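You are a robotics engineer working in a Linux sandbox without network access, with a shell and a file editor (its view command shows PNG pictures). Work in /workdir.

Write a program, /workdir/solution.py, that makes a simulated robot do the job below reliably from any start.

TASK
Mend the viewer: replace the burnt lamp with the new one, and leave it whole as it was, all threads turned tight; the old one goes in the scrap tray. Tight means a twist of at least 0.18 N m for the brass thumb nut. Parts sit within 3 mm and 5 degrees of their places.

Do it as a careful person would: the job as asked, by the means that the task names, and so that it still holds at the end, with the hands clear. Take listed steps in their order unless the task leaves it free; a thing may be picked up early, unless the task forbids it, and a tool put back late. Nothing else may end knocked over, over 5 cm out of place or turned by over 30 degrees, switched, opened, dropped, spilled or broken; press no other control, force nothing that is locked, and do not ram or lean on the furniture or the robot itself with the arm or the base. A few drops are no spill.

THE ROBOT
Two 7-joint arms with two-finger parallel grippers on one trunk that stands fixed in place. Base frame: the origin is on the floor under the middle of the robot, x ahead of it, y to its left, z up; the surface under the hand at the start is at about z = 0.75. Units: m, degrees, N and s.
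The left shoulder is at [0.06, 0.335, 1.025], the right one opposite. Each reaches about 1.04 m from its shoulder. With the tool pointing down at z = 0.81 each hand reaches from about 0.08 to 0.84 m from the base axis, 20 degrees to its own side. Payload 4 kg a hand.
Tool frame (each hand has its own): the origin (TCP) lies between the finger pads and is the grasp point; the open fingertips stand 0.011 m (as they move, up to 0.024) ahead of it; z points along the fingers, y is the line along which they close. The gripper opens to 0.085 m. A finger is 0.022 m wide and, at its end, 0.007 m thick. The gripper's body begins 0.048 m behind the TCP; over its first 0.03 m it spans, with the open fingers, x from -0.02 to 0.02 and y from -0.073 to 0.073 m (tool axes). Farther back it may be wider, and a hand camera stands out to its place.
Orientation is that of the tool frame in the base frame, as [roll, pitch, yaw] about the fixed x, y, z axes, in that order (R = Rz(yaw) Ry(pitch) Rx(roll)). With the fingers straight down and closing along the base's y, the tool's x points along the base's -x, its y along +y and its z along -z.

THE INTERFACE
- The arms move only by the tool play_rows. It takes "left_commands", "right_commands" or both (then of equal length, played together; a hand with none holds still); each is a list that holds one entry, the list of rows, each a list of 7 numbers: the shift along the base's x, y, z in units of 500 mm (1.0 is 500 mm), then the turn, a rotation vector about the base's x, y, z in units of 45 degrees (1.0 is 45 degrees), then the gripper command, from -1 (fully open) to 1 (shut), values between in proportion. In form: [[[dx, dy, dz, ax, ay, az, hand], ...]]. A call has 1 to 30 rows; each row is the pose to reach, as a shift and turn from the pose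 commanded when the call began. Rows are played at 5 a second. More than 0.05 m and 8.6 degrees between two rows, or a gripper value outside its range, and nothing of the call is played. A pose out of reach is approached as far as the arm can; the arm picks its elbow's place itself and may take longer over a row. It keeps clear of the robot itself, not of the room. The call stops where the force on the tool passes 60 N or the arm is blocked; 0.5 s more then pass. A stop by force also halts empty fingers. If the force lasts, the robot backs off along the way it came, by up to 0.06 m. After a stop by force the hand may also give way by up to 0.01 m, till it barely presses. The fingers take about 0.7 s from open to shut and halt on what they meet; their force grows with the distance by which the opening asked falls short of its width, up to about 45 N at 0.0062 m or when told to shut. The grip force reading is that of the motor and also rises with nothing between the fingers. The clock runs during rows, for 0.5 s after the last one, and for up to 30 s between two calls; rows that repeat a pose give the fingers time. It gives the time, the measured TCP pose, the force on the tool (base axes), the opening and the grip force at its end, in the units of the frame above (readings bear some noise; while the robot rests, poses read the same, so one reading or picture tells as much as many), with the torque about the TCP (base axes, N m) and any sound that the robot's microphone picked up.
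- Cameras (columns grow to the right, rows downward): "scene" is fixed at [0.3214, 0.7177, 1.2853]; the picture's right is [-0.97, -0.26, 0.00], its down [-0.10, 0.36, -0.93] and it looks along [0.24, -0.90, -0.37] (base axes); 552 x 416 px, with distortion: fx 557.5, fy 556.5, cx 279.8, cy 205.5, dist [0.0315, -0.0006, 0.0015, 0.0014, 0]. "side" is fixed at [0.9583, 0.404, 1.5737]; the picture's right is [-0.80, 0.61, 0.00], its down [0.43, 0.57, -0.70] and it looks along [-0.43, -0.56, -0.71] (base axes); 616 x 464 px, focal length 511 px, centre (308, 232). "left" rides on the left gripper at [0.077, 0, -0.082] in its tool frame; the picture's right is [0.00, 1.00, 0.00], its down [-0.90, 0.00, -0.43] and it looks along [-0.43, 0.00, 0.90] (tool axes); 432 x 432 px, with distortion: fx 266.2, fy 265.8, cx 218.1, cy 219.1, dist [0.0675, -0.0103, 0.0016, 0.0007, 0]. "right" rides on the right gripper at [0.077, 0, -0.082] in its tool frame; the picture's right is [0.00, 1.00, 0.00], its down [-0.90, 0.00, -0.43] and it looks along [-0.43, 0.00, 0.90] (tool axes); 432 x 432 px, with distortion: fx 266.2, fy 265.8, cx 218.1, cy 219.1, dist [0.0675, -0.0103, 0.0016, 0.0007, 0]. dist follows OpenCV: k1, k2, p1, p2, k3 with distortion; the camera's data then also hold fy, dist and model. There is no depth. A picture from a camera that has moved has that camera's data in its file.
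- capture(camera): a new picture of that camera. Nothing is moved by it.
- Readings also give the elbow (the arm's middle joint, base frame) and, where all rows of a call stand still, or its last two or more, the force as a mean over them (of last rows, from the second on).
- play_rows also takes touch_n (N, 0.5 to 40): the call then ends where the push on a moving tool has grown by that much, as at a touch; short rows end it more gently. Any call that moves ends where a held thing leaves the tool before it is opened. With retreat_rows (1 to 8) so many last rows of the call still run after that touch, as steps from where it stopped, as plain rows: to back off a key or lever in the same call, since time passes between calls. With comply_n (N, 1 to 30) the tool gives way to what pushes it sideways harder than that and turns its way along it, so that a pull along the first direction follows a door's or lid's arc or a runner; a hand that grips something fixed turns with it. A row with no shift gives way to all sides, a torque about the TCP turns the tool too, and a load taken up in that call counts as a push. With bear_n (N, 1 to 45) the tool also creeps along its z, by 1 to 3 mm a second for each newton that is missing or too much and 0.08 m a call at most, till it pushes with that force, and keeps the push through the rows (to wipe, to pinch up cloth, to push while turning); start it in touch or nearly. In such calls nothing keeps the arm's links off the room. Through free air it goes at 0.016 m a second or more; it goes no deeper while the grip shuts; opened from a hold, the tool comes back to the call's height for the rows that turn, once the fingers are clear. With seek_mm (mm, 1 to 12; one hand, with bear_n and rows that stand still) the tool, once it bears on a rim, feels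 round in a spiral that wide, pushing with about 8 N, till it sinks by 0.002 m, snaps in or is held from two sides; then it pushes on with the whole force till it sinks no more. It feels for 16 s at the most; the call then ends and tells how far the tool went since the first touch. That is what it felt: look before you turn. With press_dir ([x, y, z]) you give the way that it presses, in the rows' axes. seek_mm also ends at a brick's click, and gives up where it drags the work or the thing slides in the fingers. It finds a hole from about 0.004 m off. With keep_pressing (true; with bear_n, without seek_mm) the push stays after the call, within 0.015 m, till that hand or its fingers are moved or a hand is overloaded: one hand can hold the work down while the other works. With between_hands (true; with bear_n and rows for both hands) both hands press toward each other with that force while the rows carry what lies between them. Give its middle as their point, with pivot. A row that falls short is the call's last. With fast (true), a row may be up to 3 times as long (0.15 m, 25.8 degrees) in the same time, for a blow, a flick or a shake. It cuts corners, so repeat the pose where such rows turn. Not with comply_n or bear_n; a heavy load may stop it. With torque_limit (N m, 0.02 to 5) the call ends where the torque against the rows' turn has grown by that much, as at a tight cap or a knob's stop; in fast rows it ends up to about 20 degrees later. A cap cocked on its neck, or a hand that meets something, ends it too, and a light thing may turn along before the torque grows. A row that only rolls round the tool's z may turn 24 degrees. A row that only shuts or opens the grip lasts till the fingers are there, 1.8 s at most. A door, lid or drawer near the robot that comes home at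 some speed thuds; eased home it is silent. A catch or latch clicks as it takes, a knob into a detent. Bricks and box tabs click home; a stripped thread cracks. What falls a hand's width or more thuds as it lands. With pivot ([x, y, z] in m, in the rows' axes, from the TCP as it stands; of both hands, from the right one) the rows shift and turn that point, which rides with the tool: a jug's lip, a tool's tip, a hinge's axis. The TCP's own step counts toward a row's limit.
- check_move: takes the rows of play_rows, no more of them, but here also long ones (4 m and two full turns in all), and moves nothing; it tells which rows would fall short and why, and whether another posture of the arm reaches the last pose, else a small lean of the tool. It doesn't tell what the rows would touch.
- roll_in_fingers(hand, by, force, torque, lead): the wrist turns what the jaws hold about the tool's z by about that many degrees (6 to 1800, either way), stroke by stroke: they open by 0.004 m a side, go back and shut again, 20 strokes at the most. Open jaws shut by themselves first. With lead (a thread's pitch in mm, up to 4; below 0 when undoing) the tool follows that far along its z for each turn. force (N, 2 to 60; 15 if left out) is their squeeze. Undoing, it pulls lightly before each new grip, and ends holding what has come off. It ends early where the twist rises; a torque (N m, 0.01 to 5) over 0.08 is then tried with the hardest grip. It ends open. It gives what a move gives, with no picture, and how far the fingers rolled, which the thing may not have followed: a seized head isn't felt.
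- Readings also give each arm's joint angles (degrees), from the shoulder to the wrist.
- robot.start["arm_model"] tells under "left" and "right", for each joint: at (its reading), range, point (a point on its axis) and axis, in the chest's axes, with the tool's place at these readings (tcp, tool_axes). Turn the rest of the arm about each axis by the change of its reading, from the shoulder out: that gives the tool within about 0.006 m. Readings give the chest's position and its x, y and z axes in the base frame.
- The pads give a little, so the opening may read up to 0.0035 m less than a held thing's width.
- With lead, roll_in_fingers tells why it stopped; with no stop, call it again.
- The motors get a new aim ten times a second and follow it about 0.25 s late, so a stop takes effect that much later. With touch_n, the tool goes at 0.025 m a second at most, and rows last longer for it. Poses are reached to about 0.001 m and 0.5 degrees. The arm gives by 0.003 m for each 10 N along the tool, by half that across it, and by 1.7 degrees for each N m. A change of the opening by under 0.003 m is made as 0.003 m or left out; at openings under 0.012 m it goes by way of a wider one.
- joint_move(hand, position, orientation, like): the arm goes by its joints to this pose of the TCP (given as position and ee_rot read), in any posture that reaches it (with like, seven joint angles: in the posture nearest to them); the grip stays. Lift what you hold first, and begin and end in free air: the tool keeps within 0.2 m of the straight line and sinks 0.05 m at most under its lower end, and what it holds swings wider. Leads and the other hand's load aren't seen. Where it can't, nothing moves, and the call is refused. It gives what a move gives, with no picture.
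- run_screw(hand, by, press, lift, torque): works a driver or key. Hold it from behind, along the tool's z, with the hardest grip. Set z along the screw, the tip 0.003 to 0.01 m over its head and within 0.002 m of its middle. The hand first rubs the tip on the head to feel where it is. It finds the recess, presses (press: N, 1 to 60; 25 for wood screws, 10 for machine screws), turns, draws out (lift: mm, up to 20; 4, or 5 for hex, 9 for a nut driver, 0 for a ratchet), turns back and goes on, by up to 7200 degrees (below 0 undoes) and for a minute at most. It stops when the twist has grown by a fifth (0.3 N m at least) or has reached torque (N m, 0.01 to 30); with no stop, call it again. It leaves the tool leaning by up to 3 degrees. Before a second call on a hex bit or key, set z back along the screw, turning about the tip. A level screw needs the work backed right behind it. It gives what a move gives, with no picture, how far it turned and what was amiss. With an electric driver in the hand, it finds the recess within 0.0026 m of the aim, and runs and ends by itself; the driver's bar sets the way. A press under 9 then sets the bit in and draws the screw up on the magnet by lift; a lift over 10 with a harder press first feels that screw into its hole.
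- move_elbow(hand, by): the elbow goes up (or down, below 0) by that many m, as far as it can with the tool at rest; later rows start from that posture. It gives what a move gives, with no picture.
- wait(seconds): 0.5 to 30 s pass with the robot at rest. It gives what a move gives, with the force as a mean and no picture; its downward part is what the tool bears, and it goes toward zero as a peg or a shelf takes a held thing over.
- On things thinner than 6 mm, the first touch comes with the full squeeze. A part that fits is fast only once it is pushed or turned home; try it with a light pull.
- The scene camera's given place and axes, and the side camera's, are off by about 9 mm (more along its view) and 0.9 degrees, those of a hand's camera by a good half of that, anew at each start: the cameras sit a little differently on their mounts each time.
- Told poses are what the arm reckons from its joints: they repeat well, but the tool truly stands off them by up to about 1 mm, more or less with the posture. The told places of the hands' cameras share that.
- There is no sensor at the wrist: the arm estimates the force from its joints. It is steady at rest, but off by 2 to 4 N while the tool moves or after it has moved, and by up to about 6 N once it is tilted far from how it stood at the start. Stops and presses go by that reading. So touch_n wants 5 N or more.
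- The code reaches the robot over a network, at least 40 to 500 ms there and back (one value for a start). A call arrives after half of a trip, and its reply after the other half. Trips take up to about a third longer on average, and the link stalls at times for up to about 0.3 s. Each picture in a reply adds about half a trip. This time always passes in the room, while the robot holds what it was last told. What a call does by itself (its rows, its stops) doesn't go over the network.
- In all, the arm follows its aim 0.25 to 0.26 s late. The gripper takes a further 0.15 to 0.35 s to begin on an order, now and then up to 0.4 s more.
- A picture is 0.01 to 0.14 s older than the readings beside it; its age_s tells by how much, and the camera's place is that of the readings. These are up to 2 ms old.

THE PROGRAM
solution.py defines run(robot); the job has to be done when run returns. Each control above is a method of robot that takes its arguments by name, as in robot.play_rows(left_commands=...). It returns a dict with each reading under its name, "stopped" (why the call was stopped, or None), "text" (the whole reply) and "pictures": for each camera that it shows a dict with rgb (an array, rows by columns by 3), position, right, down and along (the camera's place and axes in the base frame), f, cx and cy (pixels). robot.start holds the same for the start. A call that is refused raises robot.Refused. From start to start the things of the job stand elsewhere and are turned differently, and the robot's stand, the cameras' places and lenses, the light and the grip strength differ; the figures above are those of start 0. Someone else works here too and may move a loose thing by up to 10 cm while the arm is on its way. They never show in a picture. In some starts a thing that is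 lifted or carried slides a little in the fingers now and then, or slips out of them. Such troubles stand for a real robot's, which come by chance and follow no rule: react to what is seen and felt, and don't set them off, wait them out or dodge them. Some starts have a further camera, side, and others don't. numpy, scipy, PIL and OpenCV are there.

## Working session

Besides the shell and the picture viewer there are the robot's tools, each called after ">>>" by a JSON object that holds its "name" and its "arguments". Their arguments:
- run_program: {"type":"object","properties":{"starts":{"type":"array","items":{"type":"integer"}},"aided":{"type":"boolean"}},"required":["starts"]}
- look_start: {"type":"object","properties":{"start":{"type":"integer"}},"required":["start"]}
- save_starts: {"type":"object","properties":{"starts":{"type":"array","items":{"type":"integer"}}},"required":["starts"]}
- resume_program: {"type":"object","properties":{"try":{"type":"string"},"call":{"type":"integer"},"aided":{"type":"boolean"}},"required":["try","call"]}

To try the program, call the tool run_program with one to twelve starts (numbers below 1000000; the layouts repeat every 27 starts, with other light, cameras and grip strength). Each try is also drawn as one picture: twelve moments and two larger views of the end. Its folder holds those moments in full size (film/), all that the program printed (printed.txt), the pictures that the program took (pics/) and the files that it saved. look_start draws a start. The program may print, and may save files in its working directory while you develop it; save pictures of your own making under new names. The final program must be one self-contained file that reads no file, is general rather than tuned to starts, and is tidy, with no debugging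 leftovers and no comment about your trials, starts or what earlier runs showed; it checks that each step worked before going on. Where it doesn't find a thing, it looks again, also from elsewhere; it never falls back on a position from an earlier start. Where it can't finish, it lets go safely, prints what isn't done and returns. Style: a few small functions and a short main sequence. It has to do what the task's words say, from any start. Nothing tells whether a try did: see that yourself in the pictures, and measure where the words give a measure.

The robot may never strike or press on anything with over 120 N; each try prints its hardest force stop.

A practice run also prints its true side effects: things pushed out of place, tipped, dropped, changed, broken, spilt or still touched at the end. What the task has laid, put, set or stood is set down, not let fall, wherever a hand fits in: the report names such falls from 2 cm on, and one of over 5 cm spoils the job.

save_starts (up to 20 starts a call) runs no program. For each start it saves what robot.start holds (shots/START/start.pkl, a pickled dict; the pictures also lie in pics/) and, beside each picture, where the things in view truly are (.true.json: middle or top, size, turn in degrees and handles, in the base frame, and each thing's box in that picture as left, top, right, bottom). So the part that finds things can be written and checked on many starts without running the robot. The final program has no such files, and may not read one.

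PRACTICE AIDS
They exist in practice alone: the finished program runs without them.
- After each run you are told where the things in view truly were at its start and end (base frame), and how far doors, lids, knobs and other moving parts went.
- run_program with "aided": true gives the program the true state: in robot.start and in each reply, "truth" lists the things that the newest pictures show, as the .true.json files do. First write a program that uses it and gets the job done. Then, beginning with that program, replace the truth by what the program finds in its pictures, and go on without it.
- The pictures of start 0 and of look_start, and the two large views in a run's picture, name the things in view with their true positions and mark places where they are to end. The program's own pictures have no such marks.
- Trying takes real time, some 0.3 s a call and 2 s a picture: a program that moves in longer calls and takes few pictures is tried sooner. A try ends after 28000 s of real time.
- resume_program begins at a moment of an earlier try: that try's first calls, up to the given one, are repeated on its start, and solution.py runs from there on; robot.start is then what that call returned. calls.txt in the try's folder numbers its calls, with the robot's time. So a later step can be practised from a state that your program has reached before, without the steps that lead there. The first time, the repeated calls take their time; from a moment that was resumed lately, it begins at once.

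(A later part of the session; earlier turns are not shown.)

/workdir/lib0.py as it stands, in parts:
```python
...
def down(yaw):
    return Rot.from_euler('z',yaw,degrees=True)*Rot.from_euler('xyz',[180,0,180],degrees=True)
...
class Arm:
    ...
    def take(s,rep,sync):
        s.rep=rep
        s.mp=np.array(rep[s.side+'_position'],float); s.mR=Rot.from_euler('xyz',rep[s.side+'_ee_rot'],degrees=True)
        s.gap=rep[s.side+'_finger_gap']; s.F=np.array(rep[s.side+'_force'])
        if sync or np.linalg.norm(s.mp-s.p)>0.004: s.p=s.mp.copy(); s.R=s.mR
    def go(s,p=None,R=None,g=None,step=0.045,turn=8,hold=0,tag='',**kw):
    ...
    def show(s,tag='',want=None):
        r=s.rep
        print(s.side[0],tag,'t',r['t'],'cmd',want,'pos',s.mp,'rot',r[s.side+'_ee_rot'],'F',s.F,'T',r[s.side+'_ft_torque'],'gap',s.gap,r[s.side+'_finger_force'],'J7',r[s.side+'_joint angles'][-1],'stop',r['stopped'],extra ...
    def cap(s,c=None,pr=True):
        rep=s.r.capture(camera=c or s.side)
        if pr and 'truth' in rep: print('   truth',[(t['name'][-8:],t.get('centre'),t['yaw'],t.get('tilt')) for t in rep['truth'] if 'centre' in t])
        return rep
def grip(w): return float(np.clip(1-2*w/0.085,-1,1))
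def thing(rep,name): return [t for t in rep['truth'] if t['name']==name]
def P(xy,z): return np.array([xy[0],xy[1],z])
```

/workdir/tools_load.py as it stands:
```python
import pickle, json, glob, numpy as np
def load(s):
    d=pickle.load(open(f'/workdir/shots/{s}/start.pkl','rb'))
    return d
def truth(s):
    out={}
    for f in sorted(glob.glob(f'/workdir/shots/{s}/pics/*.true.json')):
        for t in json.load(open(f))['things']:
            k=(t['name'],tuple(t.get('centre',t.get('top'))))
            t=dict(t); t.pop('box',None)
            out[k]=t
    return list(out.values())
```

```bash
cd /workdir; cat lib0.py > solution.py; cat >> solution.py <<'E'
def raw(A,rows,tag,**kw):
    rep=A.r.play_rows(**{A.side+'_commands':[[list(map(float,r)) for r in rows]]},**kw)
    last=np.array(rows[-1]); A.p=A.p+last[:3]*0.5; A.R=Rot.from_rotvec(last[3:6]*45,degrees=True)*A.R; A.g=last[6]
    A.take(rep,rep['stopped'] is not None); A.show(tag,A.p); print('    J',rep[A.side+'_joint angles']); return rep
def run(robot):
    L=Arm(robot,'left'); R=Arm(robot,'right')
    R.go([0.35,-0.4,1.1])
    v=thing(robot.start,'viewer base')[0]; c=np.array(v['centre']); yaw=v['yaw']+180
    L.go(P(c,0.97)*[0.5,0.5,1]+[0.25,0.1,0.03],down(yaw),grip(0.06))
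    L.go(P(c,0.962))
    L.go(P(c,0.925),step=0.015); L.cap()
    L.go(g=1.0,hold=3)
    print(robot.wait(seconds=0.5)['left_force'])
    d=np.array([0.06,0.335,0])-P(c,0); d/=np.linalg.norm(d)
    L.go(L.p+d*0.03,step=0.006,tag='drag'); L.cap()
    L.go(L.p+[0,0,0.01],step=0.003,hold=4,tag='lift'); L.cap()
    L.go(L.p+d*0.05,step=0.01,hold=4,tag='carry')
    L.go(L.p-[0,0,0.01],step=0.003,tag='lower'); 
    L.go(g=grip(0.06),hold=3)
    L.go(L.p+[0,0,0.04]); rep=L.cap()
    n=sorted([np.array(t['centre']) for t in thing(rep,'brass thumb nut')],key=lambda p:p[0]-p[1])[0]
    L.go(P(n,0.965),down(0),grip(0.04))
    L.go(P(n,0.908),step=0.02); print(L.rep['left_joint angles'])
    for k,(fast,per) in enumerate(((False,23.5),(True,47),(True,70))):
        L.go(g=1.0,hold=1)
        m=int(282/per)
        raw(L,[[0,0,0.00125*per*i/360/0.5,0,0,per*i/45,1] for i in range(1,m+1)],'stroke',fast=fast)
        L.go(g=grip(0.04),hold=1)
        try: raw(L,[[0,0,0,0,0,-per*i/45,grip(0.04)] for i in range(1,m+1)],'back',fast=fast)
        except robot.Refused as e: print(e)
    L.cap()
E
```

```text
(no output)
```

>>> {"name": "run_program", "arguments": {"starts": [1,4,5,8,14,21], "aided": true}}

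```text
start 1: the program crashed; ended at 46 s after 24 calls; force stops 0; side effects: ls nut0 is still touched; picture: runs/005_start1/film.png
truly, at the start (base frame, m): viewer base middle [0.728, 0.145, 0.821], turned -102.0 degrees; lamp middle [0.489, 0.106, 0.763], turned 128.0 degrees; white diffuser middle [0.728, 0.145, 0.79], turned -102.0 degrees; stage plate middle [0.728, 0.145, 0.814], turned -102.0 degrees; camera bridge middle [0.728, 0.145, 0.901], turned -102.0 degrees; black spacer sleeve middle [0.742, 0.213, 0.845], turned -102.0 degrees; black spacer sleeve middle [0.713, 0.076, 0.845], turned -102.0 degrees; brass thumb nut middle [0.742, 0.213, 0.889], turned -102.0 degrees; brass thumb nut middle [0.713, 0.076, 0.889], turned -102.0 degrees; scrap tray top [0.66, -0.135, 0.753], turned -133.0 degrees; scrap tray middle [0.66, -0.135, 0.77], turned 47.0 degrees
truly, at the end (base frame, m): viewer base middle [0.719, 0.149, 0.821], turned -103.0 degrees; lamp middle [0.489, 0.106, 0.763], turned 128.0 degrees; white diffuser middle [0.719, 0.149, 0.79], turned -103.0 degrees; stage plate middle [0.719, 0.149, 0.814], turned -103.0 degrees; camera bridge middle [0.719, 0.148, 0.901], turned -103.0 degrees; black spacer sleeve middle [0.734, 0.217, 0.845], turned -103.0 degrees; black spacer sleeve middle [0.704, 0.08, 0.845], turned -103.0 degrees; brass thumb nut middle [0.734, 0.217, 0.89], turned 179.0 degrees; brass thumb nut middle [0.704, 0.08, 0.889], turned -103.0 degrees; scrap tray top [0.66, -0.135, 0.753], turned -133.0 degrees; yellow catch cup middle [0.705, 0.485, 0.771], turned -90.0 degrees; red catch cup middle [0.795, 0.485, 0.771], turned -90.0 degrees; leaflet middle [1.014, 0.066, 0.883], turned -94.0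 degrees; green catch cup middle [0.615, 0.485, 0.771], turned -90.0 degrees; scrap tray middle [0.66, -0.135, 0.77], turned 47.0 degrees; stepped roller middle [0.718, 0.584, 0.773], turned 90.0 degrees
350.0] | stops so far: 1
l  t 30.0 cmd [0.734 0.217 0.908] pos [0.7337 0.2169 0.9093] rot [180.0, 0.2, -179.9] F [-1.4  1.   0.7] T [-0.42, -0.3, 0.05] gap 0.0403 0.1 J7 164.0 stop None left joints allow a turn about the tool's z of: [10.0, -350.0] | stops so far: 1
[4.1, 62.7, -24.0, 30.2, 21.2, 89.2, 164.0]
l  t 31.5 cmd [0.734 0.217 0.908] pos [0.7336 0.2163 0.9082] rot [-179.9, 0.1, -179.9] F [-1.2 -0.9 -1.4] T [-0.41, -0.22, 0.1] gap 0.029 30.9 J7 164.0 stop None left joints allow a turn about the tool's z of: [10.0, -350.0] | stops so far: 1
l stroke t 37.0 cmd [0.734 0.217 0.909] pos [0.7342 0.2168 0.9093] rot [179.9, 0.4, 102.3] F [-1.1  0.  -0.7] T [-0.25, -0.14, 0.12] gap 0.029 30.8 J7 -101.9 stop None left joints allow a turn about the tool's z of: [290.0, -70.0] | stops so far: 1
    J [17.8, 62.3, 36.2, 31.9, -31.9, 90.7, -101.9]
l  t 38.6 cmd [0.734 0.217 0.909] pos [0.7343 0.2168 0.9093] rot [-180.0, -0.1, 102.3] F [ 0.1  0.4 -1.4] T [-0.1, -0.02, 0.06] gap 0.0399 0.1 J7 -102.3 stop None left joints allow a turn about the tool's z of: [290.0, -70.0] | stops so far: 1
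l back t 43.9 cmd [0.734 0.217 0.909] pos [0.7345 0.2168 0.9101] rot [-179.8, 0.3, 179.9] F [ 1.1 -1.1 -0.9] T [-0.02, 0.08, 0.26] gap 0.0399 0.1 J7 157.1 stop None left joints allow a turn about the tool's z of: [20.0, -340.0] | stops so far: 1
    J [-0.9, 67.5, -55.3, 29.4, 49.6, 94.0, 157.1]
l  t 45.6 cmd [0.734 0.217 0.909] pos [0.7343 0.2164 0.9097] rot [-179.8, 0.2, -179.9] F [ 0.8 -1.  -0.7] T [-0.18, 0.02, 0.26] gap 0.03 30.5 J7 156.9 stop None left joints allow a turn about the tool's z of: [20.0, -340.0] | stops so far: 1
Traceback (most recent call last):
  File "solution.py", line 70, in run
    raw(L,[[0,0,0.00125*per*i/360/0.5,0,0,per*i/45,1] for i in range(1,m+1)],'stroke',fast=fast)
    ~~~^^^^^^^^^^^^^^^^^^^^^^^^^^^^^^^^^^^^^^^^^^^^^^^^^^^^^^^^^^^^^^^^^^^^^^^^^^^^^^^^^^^^^^^^^
  File "solution.py", line 45, in raw
    rep=A.r.play_rows(**{A.side+'_commands':[[list(map(float,r)) for r in rows]]},**kw)
Refused: row 1 steps farther than a row can; nothing moved

start 4: the program crashed; ended at 47 s after 24 calls; force stops 0; side effects: ls nut1 is still touched; picture: runs/005_start4/film.png
truly, at the start (base frame, m): viewer base middle [0.664, -0.021, 0.821], turned -171.0 degrees; lamp middle [0.76, 0.163, 0.763], turned 111.0 degrees; white diffuser middle [0.664, -0.021, 0.79], turned -171.0 degrees; stage plate middle [0.664, -0.021, 0.814], turned -171.0 degrees; camera bridge middle [0.664, -0.021, 0.901], turned -171.0 degrees; black spacer sleeve middle [0.733, -0.01, 0.845], turned -171.0 degrees; black spacer sleeve middle [0.594, -0.031, 0.845], turned -171.0 degrees; brass thumb nut middle [0.733, -0.01, 0.889], turned -171.0 degrees; brass thumb nut middle [0.594, -0.031, 0.889], turned -171.0 degrees; scrap tray top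 [0.57, -0.265, 0.753], turned 90.0 degrees; scrap tray middle [0.57, -0.265, 0.77], turned -90.0 degrees
truly, at the end (base frame, m): viewer base middle [0.601, 0.014, 0.821], turned -170.0 degrees; lamp middle [0.76, 0.163, 0.763], turned 111.0 degrees; white diffuser middle [0.601, 0.014, 0.79], turned -170.0 degrees; stage plate middle [0.601, 0.014, 0.814], turned -170.0 degrees; camera bridge middle [0.601, 0.014, 0.901], turned -170.0 degrees; black spacer sleeve middle [0.67, 0.026, 0.845], turned -170.0 degrees; black spacer sleeve middle [0.532, 0.002, 0.845], turned -170.0 degrees; brass thumb nut middle [0.67, 0.026, 0.889], turned -170.0 degrees; brass thumb nut middle [0.532, 0.002, 0.89], turned 113.0 degrees; scrap tray top [0.57, -0.265, 0.753], turned 90.0 degrees; scrap tray middle [0.57, -0.265, 0.77], turned -90.0 degrees; leaflet middle [0.931, 0.053, 0.883], turned -87.0 degrees
 [0.8 1.  1.1] T [-0.19, 0.05, 0.07] gap 0.0403 0.1 J7 130.3 stop None left joints allow a turn about the tool's z of: [50.0, -340.0]
l  t 29.9 cmd [0.532 0.002 0.908] pos [0.532  0.0017 0.9084] rot [179.6, 0.0, 180.0] F [ 0.  -0.1  0.1] T [-0.22, -0.01, 0.04] gap 0.0403 0.0 J7 128.7 stop None left joints allow a turn about the tool's z of: [60.0, -350.0]
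[19.1, 46.8, -32.7, 68.5, 24.8, 71.7, 128.7]
l  t 31.8 cmd [0.532 0.002 0.908] pos [0.532  0.0023 0.909 ] rot [179.6, 0.0, -179.9] F [ 0.2  1.6 -0.6] T [-0.12, -0.01, 0.0] gap 0.0296 34.3 J7 128.7 stop None left joints allow a turn about the tool's z of: [60.0, -350.0]
l stroke t 36.9 cmd [0.532 0.002 0.909] pos [0.5321 0.0028 0.91  ] rot [179.7, 0.2, 102.3] F [-0.3  4.3  1.5] T [-0.14, -0.03, 0.06] gap 0.0292 34.0 J7 -103.2 stop None left joints allow a turn about the tool's z of: [340.0, -80.0]
    J [65.1, 56.5, 70.8, 71.7, -52.4, 84.6, -103.2]
l  t 39.4 cmd [0.532 0.002 0.909] pos [0.5321 0.0028 0.91  ] rot [179.8, 0.2, 102.5] F [-0.5 -0.1 -0.8] T [-0.21, -0.2, 0.1] gap 0.0403 0.0 J7 -103.4 stop None left joints allow a turn about the tool's z of: [340.0, -80.0]
l back t 44.3 cmd [0.532 0.002 0.909] pos [0.5323 0.002  0.9099] rot [-180.0, 0.1, 179.6] F [-0.6 -0.2  0.1] T [-0.11, -0.01, 0.11] gap 0.0403 0.1 J7 113.6 stop None left joints allow a turn about the tool's z of: [70.0, -350.0]
    J [7.8, 58.1, -66.3, 68.2, 51.6, 83.0, 113.6]
l  t 46.0 cmd [0.532 0.002 0.909] pos [0.532  0.0022 0.9096] rot [179.7, 0.0, 179.9] F [-0.7  1.6  0.7] T [0.07, -0.03, 0.16] gap 0.0296 33.8 J7 113.4 stop None left joints allow a turn about the tool's z of: [70.0, -350.0]
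Traceback (most recent call last):
  File "solution.py", line 70, in run
    raw(L,[[0,0,0.00125*per*i/360/0.5,0,0,per*i/45,1] for i in range(1,m+1)],'stroke',fast=fast)
    ~~~^^^^^^^^^^^^^^^^^^^^^^^^^^^^^^^^^^^^^^^^^^^^^^^^^^^^^^^^^^^^^^^^^^^^^^^^^^^^^^^^^^^^^^^^^
  File "solution.py", line 45, in raw
    rep=A.r.play_rows(**{A.side+'_commands':[[list(map(float,r)) for r in rows]]},**kw)
Refused: row 1 steps farther than a row can; nothing moved

start 5: the program crashed; ended at 47 s after 24 calls; force stops 0; side effects: ls nut0 is still touched; picture: runs/005_start5/film.png
truly, at the start (base frame, m): viewer base middle [0.672, -0.024, 0.821], turned -109.0 degrees; lamp middle [0.548, -0.014, 0.763], turned -68.0 degrees; white diffuser middle [0.672, -0.024, 0.79], turned -109.0 degrees; stage plate middle [0.672, -0.024, 0.814], turned -109.0 degrees; camera bridge middle [0.672, -0.024, 0.901], turned -109.0 degrees; black spacer sleeve middle [0.695, 0.042, 0.845], turned -109.0 degrees; black spacer sleeve middle [0.65, -0.091, 0.845], turned -109.0 degrees; brass thumb nut middle [0.695, 0.042, 0.889], turned -109.0 degrees; brass thumb nut middle [0.65, -0.091, 0.889], turned -109.0 degrees; scrap tray top [0.523, -0.156, 0.753], turned -87.0 degrees; scrap tray middle [0.523, -0.156, 0.77], turned 93.0 degrees
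truly, at the end (base frame, m): viewer base middle [0.621, 0.009, 0.821], turned -109.0 degrees; lamp middle [0.548, -0.014, 0.763], turned -68.0 degrees; white diffuser middle [0.621, 0.009, 0.79], turned -109.0 degrees; stage plate middle [0.621, 0.009, 0.814], turned -109.0 degrees; camera bridge middle [0.621, 0.009, 0.901], turned -109.0 degrees; black spacer sleeve middle [0.644, 0.075, 0.845], turned -109.0 degrees; black spacer sleeve middle [0.598, -0.057, 0.845], turned -109.0 degrees; brass thumb nut middle [0.644, 0.076, 0.89], turned 174.0 degrees; brass thumb nut middle [0.598, -0.057, 0.889], turned -109.0 degrees; scrap tray top [0.523, -0.156, 0.753], turned -87.0 degrees; leaflet middle [0.864, -0.092, 0.883], turned -88.0 degrees; scrap tray middle [0.523, -0.156, 0.77], turned 93.0 degrees; yellow catch cup middle [0.605, 0.435, 0.771], turned -90.0 degrees; red catch cup middle [0.695, 0.435, 0.771], turned -90.0 degrees; green catch cup middle [0.515, 0.435, 0.771], turned -90.0 degrees
0.0, 179.8] F [1.2 0.5 0.6] T [-0.06, 0.22, -0.03] gap 0.0403 0.0 J7 150.3 stop None left joints allow a turn about the tool's z of: [30.0, -350.0]
l  t 31.2 cmd [0.644 0.076 0.908] pos [0.6446 0.0762 0.9082] rot [180.0, 0.1, 180.0] F [ 1.2 -0.2  2.8] T [-0.07, 0.17, 0.16] gap 0.0403 0.0 J7 148.9 stop None left joints allow a turn about the tool's z of: [30.0, -350.0]
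[16.3, 53.2, -18.9, 50.3, 15.4, 78.4, 148.9]
l  t 33.0 cmd [0.644 0.076 0.908] pos [0.6447 0.0756 0.9085] rot [-179.9, 0.1, 180.0] F [0.7 0.  2.6] T [-0.27, 0.08, 0.11] gap 0.0293 40.0 J7 148.9 stop None left joints allow a turn about the tool's z of: [30.0, -350.0]
l stroke t 38.4 cmd [0.644 0.076 0.909] pos [0.6442 0.0753 0.9093] rot [179.9, 0.2, 102.2] F [-1.1  0.  -0.4] T [-0.34, 0.05, -0.16] gap 0.0293 39.9 J7 -102.9 stop None left joints allow a turn about the tool's z of: [300.0, -80.0]
    J [43.6, 59.3, 59.2, 52.4, -47.9, 87.8, -102.9]
l  t 40.0 cmd [0.644 0.076 0.909] pos [0.6442 0.0762 0.9096] rot [179.9, 0.2, 102.2] F [ 0.2  1.2 -0.3] T [-0.17, 0.09, 0.02] gap 0.04 0.0 J7 -102.8 stop None left joints allow a turn about the tool's z of: [300.0, -80.0]
l back t 45.1 cmd [0.644 0.076 0.909] pos [0.645  0.0763 0.9092] rot [-179.9, 0.3, 179.7] F [1.6 1.2 0.9] T [-0.19, 0.28, 0.15] gap 0.04 0.1 J7 134.0 stop None left joints allow a turn about the tool's z of: [40.0, -340.0]
    J [4.9, 62.3, -60.2, 49.7, 50.4, 87.7, 134.0]
l  t 46.7 cmd [0.644 0.076 0.909] pos [0.6448 0.0756 0.909 ] rot [-180.0, 0.2, 179.8] F [1.5 0.  0.7] T [-0.3, 0.16, 0.14] gap 0.0296 39.8 J7 133.9 stop None left joints allow a turn about the tool's z of: [40.0, -340.0]
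Traceback (most recent call last):
  File "solution.py", line 70, in run
    raw(L,[[0,0,0.00125*per*i/360/0.5,0,0,per*i/45,1] for i in range(1,m+1)],'stroke',fast=fast)
    ~~~^^^^^^^^^^^^^^^^^^^^^^^^^^^^^^^^^^^^^^^^^^^^^^^^^^^^^^^^^^^^^^^^^^^^^^^^^^^^^^^^^^^^^^^^^
  File "solution.py", line 45, in raw
    rep=A.r.play_rows(**{A.side+'_commands':[[list(map(float,r)) for r in rows]]},**kw)
Refused: row 1 steps farther than a row can; nothing moved

start 8: the program crashed; ended at 45 s after 24 calls; force stops 0; side effects: ls nut0 is still touched; picture: runs/005_start8/film.png
truly, at the start (base frame, m): viewer base middle [0.705, 0.09, 0.821], turned -123.0 degrees; lamp middle [0.479, 0.126, 0.763], turned -12.0 degrees; white diffuser middle [0.705, 0.09, 0.79], turned -123.0 degrees; stage plate middle [0.705, 0.09, 0.814], turned -123.0 degrees; camera bridge middle [0.705, 0.09, 0.901], turned -123.0 degrees; black spacer sleeve middle [0.743, 0.149, 0.845], turned -123.0 degrees; black spacer sleeve middle [0.666, 0.032, 0.845], turned -123.0 degrees; brass thumb nut middle [0.743, 0.149, 0.889], turned -123.0 degrees; brass thumb nut middle [0.666, 0.032, 0.889], turned -123.0 degrees; scrap tray top [0.5, -0.007, 0.753], turned -30.0 degrees; scrap tray middle [0.5, -0.007, 0.77], turned 150.0 degrees
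truly, at the end (base frame, m): viewer base middle [0.657, 0.103, 0.821], turned -123.0 degrees; lamp middle [0.479, 0.126, 0.763], turned -12.0 degrees; white diffuser middle [0.657, 0.103, 0.79], turned -123.0 degrees; stage plate middle [0.657, 0.103, 0.814], turned -123.0 degrees; camera bridge middle [0.657, 0.103, 0.901], turned -123.0 degrees; black spacer sleeve middle [0.695, 0.162, 0.845], turned -123.0 degrees; black spacer sleeve middle [0.62, 0.044, 0.845], turned -123.0 degrees; brass thumb nut middle [0.695, 0.162, 0.89], turned 160.0 degrees; brass thumb nut middle [0.62, 0.044, 0.889], turned -123.0 degrees; scrap tray top [0.5, -0.007, 0.753], turned -30.0 degrees; leaflet middle [0.918, 0.051, 0.883], turned -87.0 degrees; scrap tray middle [0.5, -0.007, 0.77], turned 150.0 degrees; red catch cup middle [0.695, 0.485, 0.771], turned -90.0 degrees; yellow catch cup middle [0.605, 0.485, 0.771], turned -90.0 degrees; green catch cup middle [0.515, 0.485, 0.771], turned -90.0 degrees
2 0.908] pos [0.6953 0.1615 0.9081] rot [-180.0, -0.1, -179.9] F [-0.4 -0.8 -0.2] T [0.12, -0.05, -0.23] gap 0.0396 0.1 J7 156.6 stop None left joints allow a turn about the tool's z of: [20.0, -360.0] | stops so far: 1
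[7.2, 57.5, -24.2, 42.2, 20.3, 83.2, 156.6]
l  t 31.1 cmd [0.695 0.162 0.908] pos [0.6954 0.1625 0.9081] rot [179.9, -0.1, -179.9] F [-1.2  1.3  0.7] T [0.07, -0.03, -0.22] gap 0.03 34.6 J7 156.6 stop None left joints allow a turn about the tool's z of: [20.0, -360.0] | stops so far: 1
l stroke t 36.5 cmd [0.695 0.162 0.909] pos [0.6949 0.1619 0.909 ] rot [179.9, 0.2, 102.0] F [-2.4  0.8 -1.1] T [0.13, -0.11, -0.19] gap 0.03 34.8 J7 -97.1 stop None left joints allow a turn about the tool's z of: [290.0, -80.0] | stops so far: 1
    J [31.9, 61.5, 58.0, 45.0, -48.4, 90.4, -97.1]
l  t 37.8 cmd [0.695 0.162 0.909] pos [0.6955 0.1615 0.9089] rot [-180.0, 0.2, 102.0] F [-0.1 -2.3 -0.3] T [0.2, 0.07, -0.22] gap 0.0399 0.1 J7 -97.3 stop None left joints allow a turn about the tool's z of: [290.0, -80.0] | stops so far: 1
l back t 42.9 cmd [0.695 0.162 0.909] pos [0.6948 0.1617 0.9089] rot [180.0, 0.0, 179.8] F [ 0.1 -1.6  0.4] T [0.18, -0.09, -0.17] gap 0.0399 0.0 J7 145.5 stop None left joints allow a turn about the tool's z of: [30.0, -340.0] | the right upper arm leant on something, up to 4 N | stops so far: 1
    J [-0.8, 65.0, -60.5, 41.8, 52.1, 91.0, 145.5]
l  t 44.6 cmd [0.695 0.162 0.909] pos [0.6948 0.1622 0.9089] rot [179.9, 0.0, 180.0] F [-1.1 -0.8  0.7] T [0.27, -0.37, -0.29] gap 0.0297 34.9 J7 145.4 stop None left joints allow a turn about the tool's z of: [30.0, -340.0] | stops so far: 1
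Traceback (most recent call last):
  File "solution.py", line 70, in run
    raw(L,[[0,0,0.00125*per*i/360/0.5,0,0,per*i/45,1] for i in range(1,m+1)],'stroke',fast=fast)
    ~~~^^^^^^^^^^^^^^^^^^^^^^^^^^^^^^^^^^^^^^^^^^^^^^^^^^^^^^^^^^^^^^^^^^^^^^^^^^^^^^^^^^^^^^^^^
  File "solution.py", line 45, in raw
    rep=A.r.play_rows(**{A.side+'_commands':[[list(map(float,r)) for r in rows]]},**kw)
Refused: row 1 steps farther than a row can; nothing moved

start 14: the program crashed; ended at 42 s after 24 calls; force stops 0; side effects: ls nut0 is still touched; picture: runs/005_start14/film.png
truly, at the start (base frame, m): viewer base middle [0.685, 0.042, 0.821], turned -119.0 degrees; lamp middle [0.409, 0.177, 0.763], turned -159.0 degrees; white diffuser middle [0.685, 0.042, 0.79], turned -119.0 degrees; stage plate middle [0.685, 0.042, 0.814], turned -119.0 degrees; camera bridge middle [0.685, 0.042, 0.901], turned -119.0 degrees; black spacer sleeve middle [0.719, 0.103, 0.845], turned -119.0 degrees; black spacer sleeve middle [0.651, -0.019, 0.845], turned -119.0 degrees; brass thumb nut middle [0.719, 0.103, 0.889], turned -119.0 degrees; brass thumb nut middle [0.651, -0.019, 0.889], turned -119.0 degrees; scrap tray top [0.57, -0.215, 0.753], turned 90.0 degrees; scrap tray middle [0.57, -0.215, 0.77], turned -90.0 degrees
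truly, at the end (base frame, m): viewer base middle [0.647, 0.058, 0.821], turned -119.0 degrees; lamp middle [0.409, 0.177, 0.763], turned -159.0 degrees; white diffuser middle [0.647, 0.058, 0.79], turned -119.0 degrees; stage plate middle [0.647, 0.058, 0.814], turned -119.0 degrees; camera bridge middle [0.647, 0.058, 0.901], turned -119.0 degrees; black spacer sleeve middle [0.681, 0.119, 0.845], turned -119.0 degrees; black spacer sleeve middle [0.613, -0.003, 0.845], turned -119.0 degrees; brass thumb nut middle [0.681, 0.119, 0.89], turned 163.0 degrees; brass thumb nut middle [0.613, -0.003, 0.889], turned -119.0 degrees; scrap tray top [0.57, -0.215, 0.753], turned 90.0 degrees; leaflet middle [0.955, 0.016, 0.883], turned -85.0 degrees; scrap tray middle [0.57, -0.215, 0.77], turned -90.0 degrees; yellow catch cup middle [0.655, 0.485, 0.771], turned -90.0 degrees; red catch cup middle [0.745, 0.485, 0.771], turned -90.0 degrees; green catch cup middle [0.565, 0.485, 0.771], turned -90.0 degrees
 far: 1
[8.0, 59.4, -36.0, 42.1, 30.3, 85.1, 148.4]
l  t 28.8 cmd [0.681 0.119 0.908] pos [0.6807 0.1186 0.9076] rot [-180.0, -0.3, 179.9] F [-0.4 -1.6  0.2] T [0.15, 0.04, 0.0] gap 0.03 44.9 J7 148.9 stop None left joints allow a turn about the tool's z of: [30.0, -350.0] | hardest press of base, trunk or arm so far: 80 N | stops so far: 1
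l stroke t 33.9 cmd [0.681 0.119 0.909] pos [0.6805 0.1183 0.9081] rot [-180.0, 0.0, 102.4] F [-3.8 -1.1 -1.6] T [-0.12, -0.12, -0.18] gap 0.03 44.8 J7 -102.1 stop None left joints allow a turn about the tool's z of: [300.0, -80.0] | hardest press of base, trunk or arm so far: 80 N | stops so far: 1
    J [35.5, 61.0, 55.8, 45.0, -46.3, 89.7, -102.1]
l  t 35.2 cmd [0.681 0.119 0.909] pos [0.6804 0.1191 0.909 ] rot [180.0, 0.0, 101.9] F [-1.4  0.4 -1.7] T [-0.08, -0.15, -0.22] gap 0.0403 0.1 J7 -101.6 stop None left joints allow a turn about the tool's z of: [300.0, -80.0] | hardest press of base, trunk or arm so far: 80 N | stops so far: 1
l back t 40.3 cmd [0.681 0.119 0.909] pos [0.6808 0.1193 0.9083] rot [-179.8, -0.2, 179.9] F [-1.3  0.4 -2.3] T [0.02, -0.13, -0.11] gap 0.0403 0.1 J7 142.9 stop None left joints allow a turn about the tool's z of: [30.0, -340.0] | hardest press of base, trunk or arm so far: 80 N | stops so far: 1
    J [3.7, 63.6, -55.3, 42.1, 47.2, 89.4, 142.9]
l  t 41.8 cmd [0.681 0.119 0.909] pos [0.6805 0.1185 0.9093] rot [-179.8, -0.2, -180.0] F [-0.4 -1.3 -2.3] T [-0.02, -0.09, -0.12] gap 0.0293 44.6 J7 142.9 stop None left joints allow a turn about the tool's z of: [30.0, -340.0] | hardest press of base, trunk or arm so far: 80 N | stops so far: 1
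Traceback (most recent call last):
  File "solution.py", line 70, in run
    raw(L,[[0,0,0.00125*per*i/360/0.5,0,0,per*i/45,1] for i in range(1,m+1)],'stroke',fast=fast)
    ~~~^^^^^^^^^^^^^^^^^^^^^^^^^^^^^^^^^^^^^^^^^^^^^^^^^^^^^^^^^^^^^^^^^^^^^^^^^^^^^^^^^^^^^^^^^
  File "solution.py", line 45, in raw
    rep=A.r.play_rows(**{A.side+'_commands':[[list(map(float,r)) for r in rows]]},**kw)
Refused: row 1 steps farther than a row can; nothing moved

start 21: the program crashed; ended at 42 s after 24 calls; force stops 0; side effects: ls nut0 is still touched; picture: runs/005_start21/film.png
truly, at the start (base frame, m): viewer base middle [0.697, 0.115, 0.821], turned -91.0 degrees; lamp middle [0.511, 0.065, 0.763], turned 178.0 degrees; white diffuser middle [0.697, 0.115, 0.79], turned -91.0 degrees; stage plate middle [0.697, 0.115, 0.814], turned -91.0 degrees; camera bridge middle [0.697, 0.115, 0.901], turned -91.0 degrees; black spacer sleeve middle [0.699, 0.185, 0.845], turned -91.0 degrees; black spacer sleeve middle [0.696, 0.045, 0.845], turned -91.0 degrees; brass thumb nut middle [0.699, 0.185, 0.889], turned -91.0 degrees; brass thumb nut middle [0.696, 0.045, 0.889], turned -91.0 degrees; scrap tray top [0.57, -0.215, 0.753], turned 90.0 degrees; scrap tray middle [0.57, -0.215, 0.77], turned -90.0 degrees
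truly, at the end (base frame, m): viewer base middle [0.645, 0.139, 0.821], turned -91.0 degrees; lamp middle [0.511, 0.065, 0.763], turned 178.0 degrees; white diffuser middle [0.645, 0.139, 0.79], turned -91.0 degrees; stage plate middle [0.645, 0.139, 0.814], turned -91.0 degrees; camera bridge middle [0.645, 0.139, 0.901], turned -91.0 degrees; black spacer sleeve middle [0.647, 0.209, 0.845], turned -91.0 degrees; black spacer sleeve middle [0.644, 0.069, 0.845], turned -91.0 degrees; brass thumb nut middle [0.647, 0.209, 0.89], turned -169.0 degrees; brass thumb nut middle [0.644, 0.069, 0.889], turned -91.0 degrees; scrap tray top [0.57, -0.215, 0.753], turned 90.0 degrees; yellow catch cup middle [0.655, 0.485, 0.771], turned -90.0 degrees; green catch cup middle [0.565, 0.485, 0.771], turned -90.0 degrees; red catch cup middle [0.745, 0.485, 0.771], turned -90.0 degrees; leaflet middle [0.958, 0.111, 0.883], turned -85.0 degrees; stepped roller middle [0.668, 0.584, 0.773], turned 90.0 degrees; scrap tray middle [0.57, -0.215, 0.77], turned -90.0 degrees
30.0, -360.0] | stops so far: 1
l  t 28.0 cmd [0.647 0.209 0.908] pos [0.6478 0.2095 0.9081] rot [-179.7, -0.1, 179.9] F [ 0.3 -0.8 -0.6] T [0.21, 0.21, 0.01] gap 0.0405 0.0 J7 150.1 stop None left joints allow a turn about the tool's z of: [30.0, -360.0] | stops so far: 1
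[-5.7, 51.8, -40.1, 61.6, 31.1, 76.3, 150.1]
l  t 29.5 cmd [0.647 0.209 0.908] pos [0.6474 0.209  0.9084] rot [-179.6, -0.1, 179.9] F [-0.6  0.8  0.1] T [-0.04, 0.11, -0.04] gap 0.03 31.3 J7 150.1 stop None left joints allow a turn about the tool's z of: [30.0, -360.0] | stops so far: 1
l stroke t 34.5 cmd [0.647 0.209 0.909] pos [0.6469 0.2086 0.9094] rot [-179.8, 0.0, 102.1] F [-0.9  1.5 -1.7] T [-0.14, 0.13, -0.16] gap 0.03 30.6 J7 -86.3 stop None left joints allow a turn about the tool's z of: [310.0, -90.0] | stops so far: 1
    J [36.5, 55.5, 61.0, 64.0, -46.5, 83.8, -86.3]
l  t 35.9 cmd [0.647 0.209 0.909] pos [0.6469 0.2086 0.9095] rot [-179.8, 0.0, 102.1] F [-0.6  1.2 -0.9] T [-0.23, 0.15, -0.14] gap 0.04 0.1 J7 -86.4 stop None left joints allow a turn about the tool's z of: [310.0, -90.0] | stops so far: 1
l back t 40.6 cmd [0.647 0.209 0.909] pos [0.6477 0.2088 0.9097] rot [-179.5, 0.0, -179.9] F [ 0.3  0.6 -0.2] T [0.0, 0.19, 0.0] gap 0.04 0.0 J7 138.6 stop None left joints allow a turn about the tool's z of: [40.0, -360.0] | stops so far: 1
    J [-13.1, 61.3, -67.8, 61.2, 54.0, 86.3, 138.6]
l  t 42.1 cmd [0.647 0.209 0.909] pos [0.6476 0.2087 0.9093] rot [-179.5, -0.1, -179.8] F [0.7 1.7 0.9] T [-0.16, 0.19, 0.01] gap 0.0295 30.8 J7 138.6 stop None left joints allow a turn about the tool's z of: [40.0, -360.0] | stops so far: 1
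Traceback (most recent call last):
  File "solution.py", line 70, in run
    raw(L,[[0,0,0.00125*per*i/360/0.5,0,0,per*i/45,1] for i in range(1,m+1)],'stroke',fast=fast)
    ~~~^^^^^^^^^^^^^^^^^^^^^^^^^^^^^^^^^^^^^^^^^^^^^^^^^^^^^^^^^^^^^^^^^^^^^^^^^^^^^^^^^^^^^^^^^
  File "solution.py", line 45, in raw
    rep=A.r.play_rows(**{A.side+'_commands':[[list(map(float,r)) for r in rows]]},**kw)
Refused: row 1 steps farther than a row can; nothing moved
```

```bash
cd /workdir; ls -la --time-style=full-iso runs/*/printed.txt runs/*/solution.py | cut -c30-; d=$(ls -d runs/*_start1 | tail -1); echo $d; cut -c1-330 $d/printed.txt
```

```text
 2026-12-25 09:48:27.748946090 +0000 runs/003_start0/printed.txt
 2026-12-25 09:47:34.020071813 +0000 runs/003_start0/solution.py
 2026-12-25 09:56:57.796967603 +0000 runs/004_start0/printed.txt
 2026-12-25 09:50:17.408450968 +0000 runs/004_start0/solution.py
 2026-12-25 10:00:32.792976671 +0000 runs/005_start1/printed.txt
 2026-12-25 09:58:26.973833922 +0000 runs/005_start1/solution.py
 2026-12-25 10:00:20.870668657 +0000 runs/005_start14/printed.txt
 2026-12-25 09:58:25.158702534 +0000 runs/005_start14/solution.py
 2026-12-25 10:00:44.170729083 +0000 runs/005_start21/printed.txt
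 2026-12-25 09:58:52.071147273 +0000 runs/005_start21/solution.py
 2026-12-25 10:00:57.396977709 +0000 runs/005_start4/printed.txt
 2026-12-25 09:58:52.542917420 +0000 runs/005_start4/solution.py
 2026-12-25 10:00:34.418629627 +0000 runs/005_start5/printed.txt
 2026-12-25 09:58:24.820478692 +0000 runs/005_start5/solution.py
 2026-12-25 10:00:33.944976720 +0000 runs/005_start8/printed.txt
 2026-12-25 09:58:25.558764450 +0000 runs/005_start8/solution.py
runs/005_start1
r  t 3.9 cmd [ 0.35 -0.4   1.1 ] pos [ 0.3523 -0.3933  1.1015] rot [-179.5, 0.0, 179.5] F [ 0.   0.4 -0.2] T [0.08, 0.17, 0.18] gap 0.0851 0.1 J7 172.6 stop stopped in row 6 (right hand): the arm was blocked (upper arm on something outside); the commanded pose is now the measured one right joints allow a turn about the tool's z 
l  t 6.7 cmd [0.614  0.1725 1.    ] pos [0.6146 0.1725 1.0002] rot [-179.9, 0.1, -101.8] F [-0.5 -0.2  0.6] T [-0.25, 0.05, 0.31] gap 0.0604 0.0 J7 81.3 stop None left joints allow a turn about the tool's z of: [110.0, -290.0] | stops so far: 1
l  t 8.8 cmd [0.728 0.145 0.962] pos [0.7279 0.1451 0.9629] rot [-179.8, 0.1, -102.0] F [ 0.4  0.6 -0.5] T [-0.28, 0.18, 0.14] gap 0.0604 0.0 J7 86.4 stop None left joints allow a turn about the tool's z of: [80.0, -260.0] | stops so far: 1
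l  t 10.1 cmd [0.728 0.145 0.925] pos [0.7282 0.1449 0.9254] rot [-179.8, 0.1, -102.0] F [-0.4  1.   1.5] T [-0.28, -0.01, 0.22] gap 0.0604 0.1 J7 84.6 stop None left joints allow a turn about the tool's z of: [90.0, -260.0] | stops so far: 1
   truth [('wer base', [0.728, 0.145, 0.821], -102.0, 0), ('lamp', [0.489, 0.106, 0.763], 128.0, 0), ('diffuser', [0.728, 0.145, 0.79], -102.0, 0), ('ge plate', [0.728, 0.145, 0.814], -102.0, 0), ('a bridge', [0.728, 0.145, 0.901], -102.0, 0), ('r sleeve', [0.742, 0.213, 0.845], -102.0, 0), ('r sleeve', [0.713, 0.076, 0.845], -1
l  t 12.4 cmd [0.728 0.145 0.925] pos [0.728  0.1449 0.9254] rot [-179.8, 0.1, -102.0] F [-0.6  0.7  1.5] T [-0.24, -0.02, 0.24] gap 0.034 30.5 J7 84.6 stop None left joints allow a turn about the tool's z of: [90.0, -260.0] | stops so far: 1
[-0.6, 0.8, 1.4]
l drag t 15.3 cmd [0.6991 0.1532 0.925 ] pos [0.707  0.1493 0.93  ] rot [-176.5, 0.0, -101.9] F [13.8 -5.1  0.5] T [-0.24, -1.16, 0.04] gap 0.0353 30.8 J7 82.4 stop None left joints allow a turn about the tool's z of: [100.0, -270.0] | stops so far: 1
   truth [('wer base', [0.719, 0.147, 0.825], -102.0, 7), ('lamp', [0.489, 0.106, 0.763], 128.0, 0), ('diffuser', [0.722, 0.146, 0.795], -102.0, 7), ('ge plate', [0.72, 0.146, 0.818], -102.0, 7), ('a bridge', [0.709, 0.149, 0.905], -102.0, 7), ('r sleeve', [0.73, 0.216, 0.849], -102.0, 7), ('r sleeve', [0.701, 0.079, 0.849], -10
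l lift t 17.9 cmd [0.707  0.1493 0.94  ] pos [0.7044 0.15   0.931 ] rot [-177.5, 0.0, -101.9] F [ 12.6  -4.3 -11.6] T [-0.34, -1.04, 0.08] gap 0.036 30.6 J7 82.5 stop None left joints allow a turn about the tool's z of: [100.0, -270.0] | stops so far: 1
   truth [('wer base', [0.718, 0.147, 0.825], -102.0, 8), ('lamp', [0.489, 0.106, 0.763], 128.0, 0), ('diffuser', [0.722, 0.146, 0.795], -102.0, 8), ('ge plate', [0.718, 0.147, 0.819], -102.0, 8), ('a bridge', [0.707, 0.149, 0.905], -102.0, 8), ('r sleeve', [0.728, 0.216, 0.85], -102.0, 8), ('r sleeve', [0.7, 0.079, 0.85], -102.
l carry t 20.8 cmd [0.6563 0.1637 0.931 ] pos [0.6549 0.1634 0.934 ] rot [-177.9, -0.3, -102.5] F [10.2 -5.2 -5.8] T [-0.39, -0.98, -0.08] gap 0.0413 30.3 J7 81.7 stop None left joints allow a turn about the tool's z of: [110.0, -290.0] | stops so far: 1
l lower t 22.3 cmd [0.6563 0.1637 0.921 ] pos [0.6551 0.1634 0.934 ] rot [-177.9, -0.3, -102.5] F [ 6.4 -4.4  7.5] T [-0.33, -0.61, 0.0] gap 0.0413 31.3 J7 81.8 stop None left joints allow a turn about the tool's z of: [110.0, -290.0] | stops so far: 1
l  t 24.5 cmd [0.6551 0.1634 0.934 ] pos [0.6616 0.1621 0.9369] rot [-176.5, -0.4, -102.6] F [ 5.2  0.3 -0.2] T [-0.33, -0.09, 0.09] gap 0.0611 3.3 J7 81.8 stop None left hand out of reach, approached as far as the arm can: row 1 (row 1: the arm can't take that pose from this posture; short by 0.0 m and 3.0 degrees) | left joint
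l  t 25.6 cmd [0.6616 0.1621 0.9769] pos [0.6509 0.167  0.9647] rot [-177.0, -0.4, -102.6] F [-0.1 -0.2  0.4] T [0.0, -0.05, 0.1] gap 0.0601 0.0 J7 82.1 stop None left joints allow a turn about the tool's z of: [110.0, -290.0] | stops so far: 1
   truth [('wer base', [0.719, 0.149, 0.821], -103.0, 0), ('lamp', [0.489, 0.106, 0.763], 128.0, 0), ('diffuser', [0.719, 0.149, 0.79], -103.0, 0), ('ge plate', [0.719, 0.149, 0.814], -103.0, 0), ('a bridge', [0.719, 0.149, 0.901], -103.0, 0), ('r sleeve', [0.734, 0.217, 0.845], -103.0, 0), ('r sleeve', [0.704, 0.08, 0.845], -10
l  t 28.7 cmd [0.734 0.217 0.965] pos [0.7339 0.2166 0.9656] rot [-179.9, 0.1, 179.9] F [-1.1  0.  -0.9] T [-0.18, -0.07, 0.11] gap 0.0403 0.1 J7 166.9 stop None left joints allow a turn about the tool's z of: [10.0, -350.0] | stops so far: 1
l  t 30.0 cmd [0.734 0.217 0.908] pos [0.7337 0.2169 0.9093] rot [180.0, 0.2, -179.9] F [-1.4  1.   0.7] T [-0.42, -0.3, 0.05] gap 0.0403 0.1 J7 164.0 stop None left joints allow a turn about the tool's z of: [10.0, -350.0] | stops so far: 1
[4.1, 62.7, -24.0, 30.2, 21.2, 89.2, 164.0]
l  t 31.5 cmd [0.734 0.217 0.908] pos [0.7336 0.2163 0.9082] rot [-179.9, 0.1, -179.9] F [-1.2 -0.9 -1.4] T [-0.41, -0.22, 0.1] gap 0.029 30.9 J7 164.0 stop None left joints allow a turn about the tool's z of: [10.0, -350.0] | stops so far: 1
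l stroke t 37.0 cmd [0.734 0.217 0.909] pos [0.7342 0.2168 0.9093] rot [179.9, 0.4, 102.3] F [-1.1  0.  -0.7] T [-0.25, -0.14, 0.12] gap 0.029 30.8 J7 -101.9 stop None left joints allow a turn about the tool's z of: [290.0, -70.0] | stops so far: 1
    J [17.8, 62.3, 36.2, 31.9, -31.9, 90.7, -101.9]
l  t 38.6 cmd [0.734 0.217 0.909] pos [0.7343 0.2168 0.9093] rot [-180.0, -0.1, 102.3] F [ 0.1  0.4 -1.4] T [-0.1, -0.02, 0.06] gap 0.0399 0.1 J7 -102.3 stop None left joints allow a turn about the tool's z of: [290.0, -70.0] | stops so far: 1
l back t 43.9 cmd [0.734 0.217 0.909] pos [0.7345 0.2168 0.9101] rot [-179.8, 0.3, 179.9] F [ 1.1 -1.1 -0.9] T [-0.02, 0.08, 0.26] gap 0.0399 0.1 J7 157.1 stop None left joints allow a turn about the tool's z of: [20.0, -340.0] | stops so far: 1
    J [-0.9, 67.5, -55.3, 29.4, 49.6, 94.0, 157.1]
l  t 45.6 cmd [0.734 0.217 0.909] pos [0.7343 0.2164 0.9097] rot [-179.8, 0.2, -179.9] F [ 0.8 -1.  -0.7] T [-0.18, 0.02, 0.26] gap 0.03 30.5 J7 156.9 stop None left joints allow a turn about the tool's z of: [20.0, -340.0] | stops so far: 1
Traceback (most recent call last):
  File "solution.py", line 70, in run
    raw(L,[[0,0,0.00125*per*i/360/0.5,0,0,per*i/45,1] for i in range(1,m+1)],'stroke',fast=fast)
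    ~~~^^^^^^^^^^^^^^^^^^^^^^^^^^^^^^^^^^^^^^^^^^^^^^^^^^^^^^^^^^^^^^^^^^^^^^^^^^^^^^^^^^^^^^^^^
  File "solution.py", line 45, in raw
    rep=A.r.play_rows(**{A.side+'_commands':[[list(map(float,r)) for r in rows]]},**kw)
Refused: row 1 steps farther than a row can; nothing moved
```

```bash
cd /workdir; for s in 4 14; do grep -E "^(r|l) (drag|lift|carry|lower| t [0-9]\.)" runs/005_start$s/printed.txt | sed 's/left joints allow.*//; s/right joints allow.*//' | cut -c1-260; grep truth runs/005_start$s/printed.txt | cut -c1-60; done; python3 - <<'E'
from tools_load import *
import cv2
ims=[]
for s in (0,1,8,14,21,23,24,26):
    d=load(s); p=d['pictures']['right']; 
    im=p['rgb'][:,:,::-1].copy()
    def pr(X):
        v=np.array(X)-p['position']; return (int(p['cx']+p['f']*(v@p['right'])/(v@p['along'])),int(p['cy']+p['f']*(v@p['down'])/(v@p['along'])))
    for y in (-0.4,-0.5,-0.6):
        cv2.line(im,pr([0.2,y,0.75]),pr([1.0,y,0.75]),(0,0,255),1)
    for x in (0.2,0.3,0.8):
        cv2.line(im,pr([x,-0.6,0.75]),pr([x,0.3,0.75]),(0,255,255),1)
    cv2.putText(im,str(s),(5,25),0,0.9,(0,255,255),2)
    ims.append(im)
cv2.imwrite('v/a.jpg',np.vstack([np.hstack(ims[:4]),np.hstack(ims[4:])]))
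E
```

```text
r  t 2.9 cmd [ 0.35 -0.4   1.1 ] pos [ 0.35   -0.4006  1.1002] rot [179.7, 0.2, -180.0] F [-0.3  1.3  0.6] T [-0.15, 0.17, 0.18] gap 0.0853 0.1 J7 172.2 stop None 
l  t 4.8 cmd [0.582  0.0895 1.    ] pos [0.5824 0.0892 1.0007] rot [179.8, -0.1, -171.2] F [ 0.3 -0.8  0.6] T [-0.22, 0.12, 0.0] gap 0.0605 0.1 J7 133.5 stop None 
l  t 7.0 cmd [ 0.664 -0.021  0.962] pos [ 0.661  -0.0165  0.9628] rot [-179.9, 0.3, -170.9] F [ 0.2 -0.3 -0.1] T [-0.15, 0.11, 0.27] gap 0.0605 0.2 J7 140.4 stop None left hand out of reach, approached as far as the arm can: row 4 (row 4: joint 4 at its end (1
l  t 8.6 cmd [ 0.664 -0.021  0.925] pos [ 0.663  -0.0212  0.9258] rot [180.0, 0.2, -170.9] F [ 0.6 -0.5 -0.2] T [-0.15, 0.06, 0.34] gap 0.0605 0.0 J7 136.7 stop None 
l drag t 14.6 cmd [ 0.6382 -0.0058  0.925 ] pos [ 0.6502 -0.0085  0.9318] rot [-177.5, 2.7, -169.8] F [23.2 -8.4  2.8] T [-0.74, -0.7, 0.24] gap 0.034 33.6 J7 130.8 stop None 
l lift t 17.6 cmd [ 0.6502 -0.0085  0.9418] pos [ 0.6468 -0.0086  0.9333] rot [-177.7, 1.9, -169.9] F [18.9 -7.7 -5.8] T [-0.97, -0.64, 0.27] gap 0.0344 33.8 J7 131.0 stop None 
l carry t 21.0 cmd [0.6037 0.0168 0.9333] pos [0.5976 0.0175 0.9265] rot [-179.1, 0.3, -170.4] F [  9.   -6.  -12.6] T [-0.45, -0.48, 0.48] gap 0.034 34.2 J7 127.8 stop None 
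l lower t 22.7 cmd [0.5976 0.0175 0.9165] pos [0.5978 0.0159 0.9262] rot [-179.5, 0.4, -170.5] F [ 8.  -7.   0.5] T [0.13, 0.06, 0.22] gap 0.034 33.3 J7 127.6 stop None 
   truth [('wer base', [0.664, -0.021, 0.821], -171.0, 0), (
   truth [('wer base', [0.658, -0.014, 0.827], -170.0, 5), (
   truth [('wer base', [0.657, -0.014, 0.829], -170.0, 5), (
   truth [('wer base', [0.601, 0.014, 0.821], -170.0, 0), ('
r  t 4.7 cmd [ 0.35 -0.4   1.1 ] pos [ 0.3512 -0.3928  1.1033] rot [-177.4, 0.2, -179.7] F [ 0.3 -0.9 -0.3] T [0.36, 0.12, 0.02] gap 0.0851 0.1 J7 173.8 stop stopped in row 6 (right hand): the arm was blocked (upper arm on something outside); the commanded pos
l  t 6.9 cmd [0.5925 0.121  1.    ] pos [0.5929 0.1205 0.9995] rot [179.8, 0.0, -118.9] F [ 0.5 -0.6 -1.4] T [0.12, 0.14, -0.14] gap 0.0604 0.0 J7 84.0 stop None 
l  t 8.7 cmd [0.685 0.042 0.962] pos [0.6854 0.0424 0.9623] rot [179.9, 0.1, -119.0] F [-0.1  1.9 -1.4] T [-0.16, 0.05, 0.0] gap 0.0604 0.1 J7 91.5 stop None 
l  t 9.9 cmd [0.685 0.042 0.925] pos [0.6845 0.0418 0.9248] rot [179.8, 0.1, -119.0] F [-1.  -0.5 -0.5] T [0.15, 0.03, -0.08] gap 0.0604 0.0 J7 88.3 stop None 
l drag t 14.5 cmd [0.6578 0.0547 0.925 ] pos [0.6677 0.052  0.9291] rot [-176.0, 0.3, -119.1] F [15.3 -5.5 -2.4] T [-0.72, -1.64, -0.28] gap 0.035 45.0 J7 83.6 stop None 
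l lift t 16.7 cmd [0.6677 0.052  0.9391] pos [0.6652 0.0532 0.9297] rot [-177.1, 0.3, -118.8] F [ 13.3  -4.7 -12. ] T [-0.63, -1.73, -0.05] gap 0.0357 44.9 J7 83.7 stop None 
l carry t 19.2 cmd [0.6199 0.0744 0.9297] pos [0.6175 0.0744 0.9321] rot [-178.0, 0.2, -119.0] F [10.2 -5.4 -8.7] T [-0.34, -0.94, -0.16] gap 0.0376 44.2 J7 80.7 stop None 
l lower t 20.5 cmd [0.6199 0.0744 0.9197] pos [0.6183 0.0738 0.9317] rot [-178.2, 0.2, -119.0] F [ 9.1 -3.5  5. ] T [-0.19, -0.5, -0.16] gap 0.0376 44.8 J7 80.8 stop None 
   truth [('wer base', [0.685, 0.042, 0.821], -119.0, 0), ('
   truth [('wer base', [0.678, 0.047, 0.825], -119.0, 7), ('
   truth [('wer base', [0.676, 0.048, 0.825], -119.0, 7), ('
   truth [('wer base', [0.647, 0.058, 0.821], -119.0, 0), ('
```

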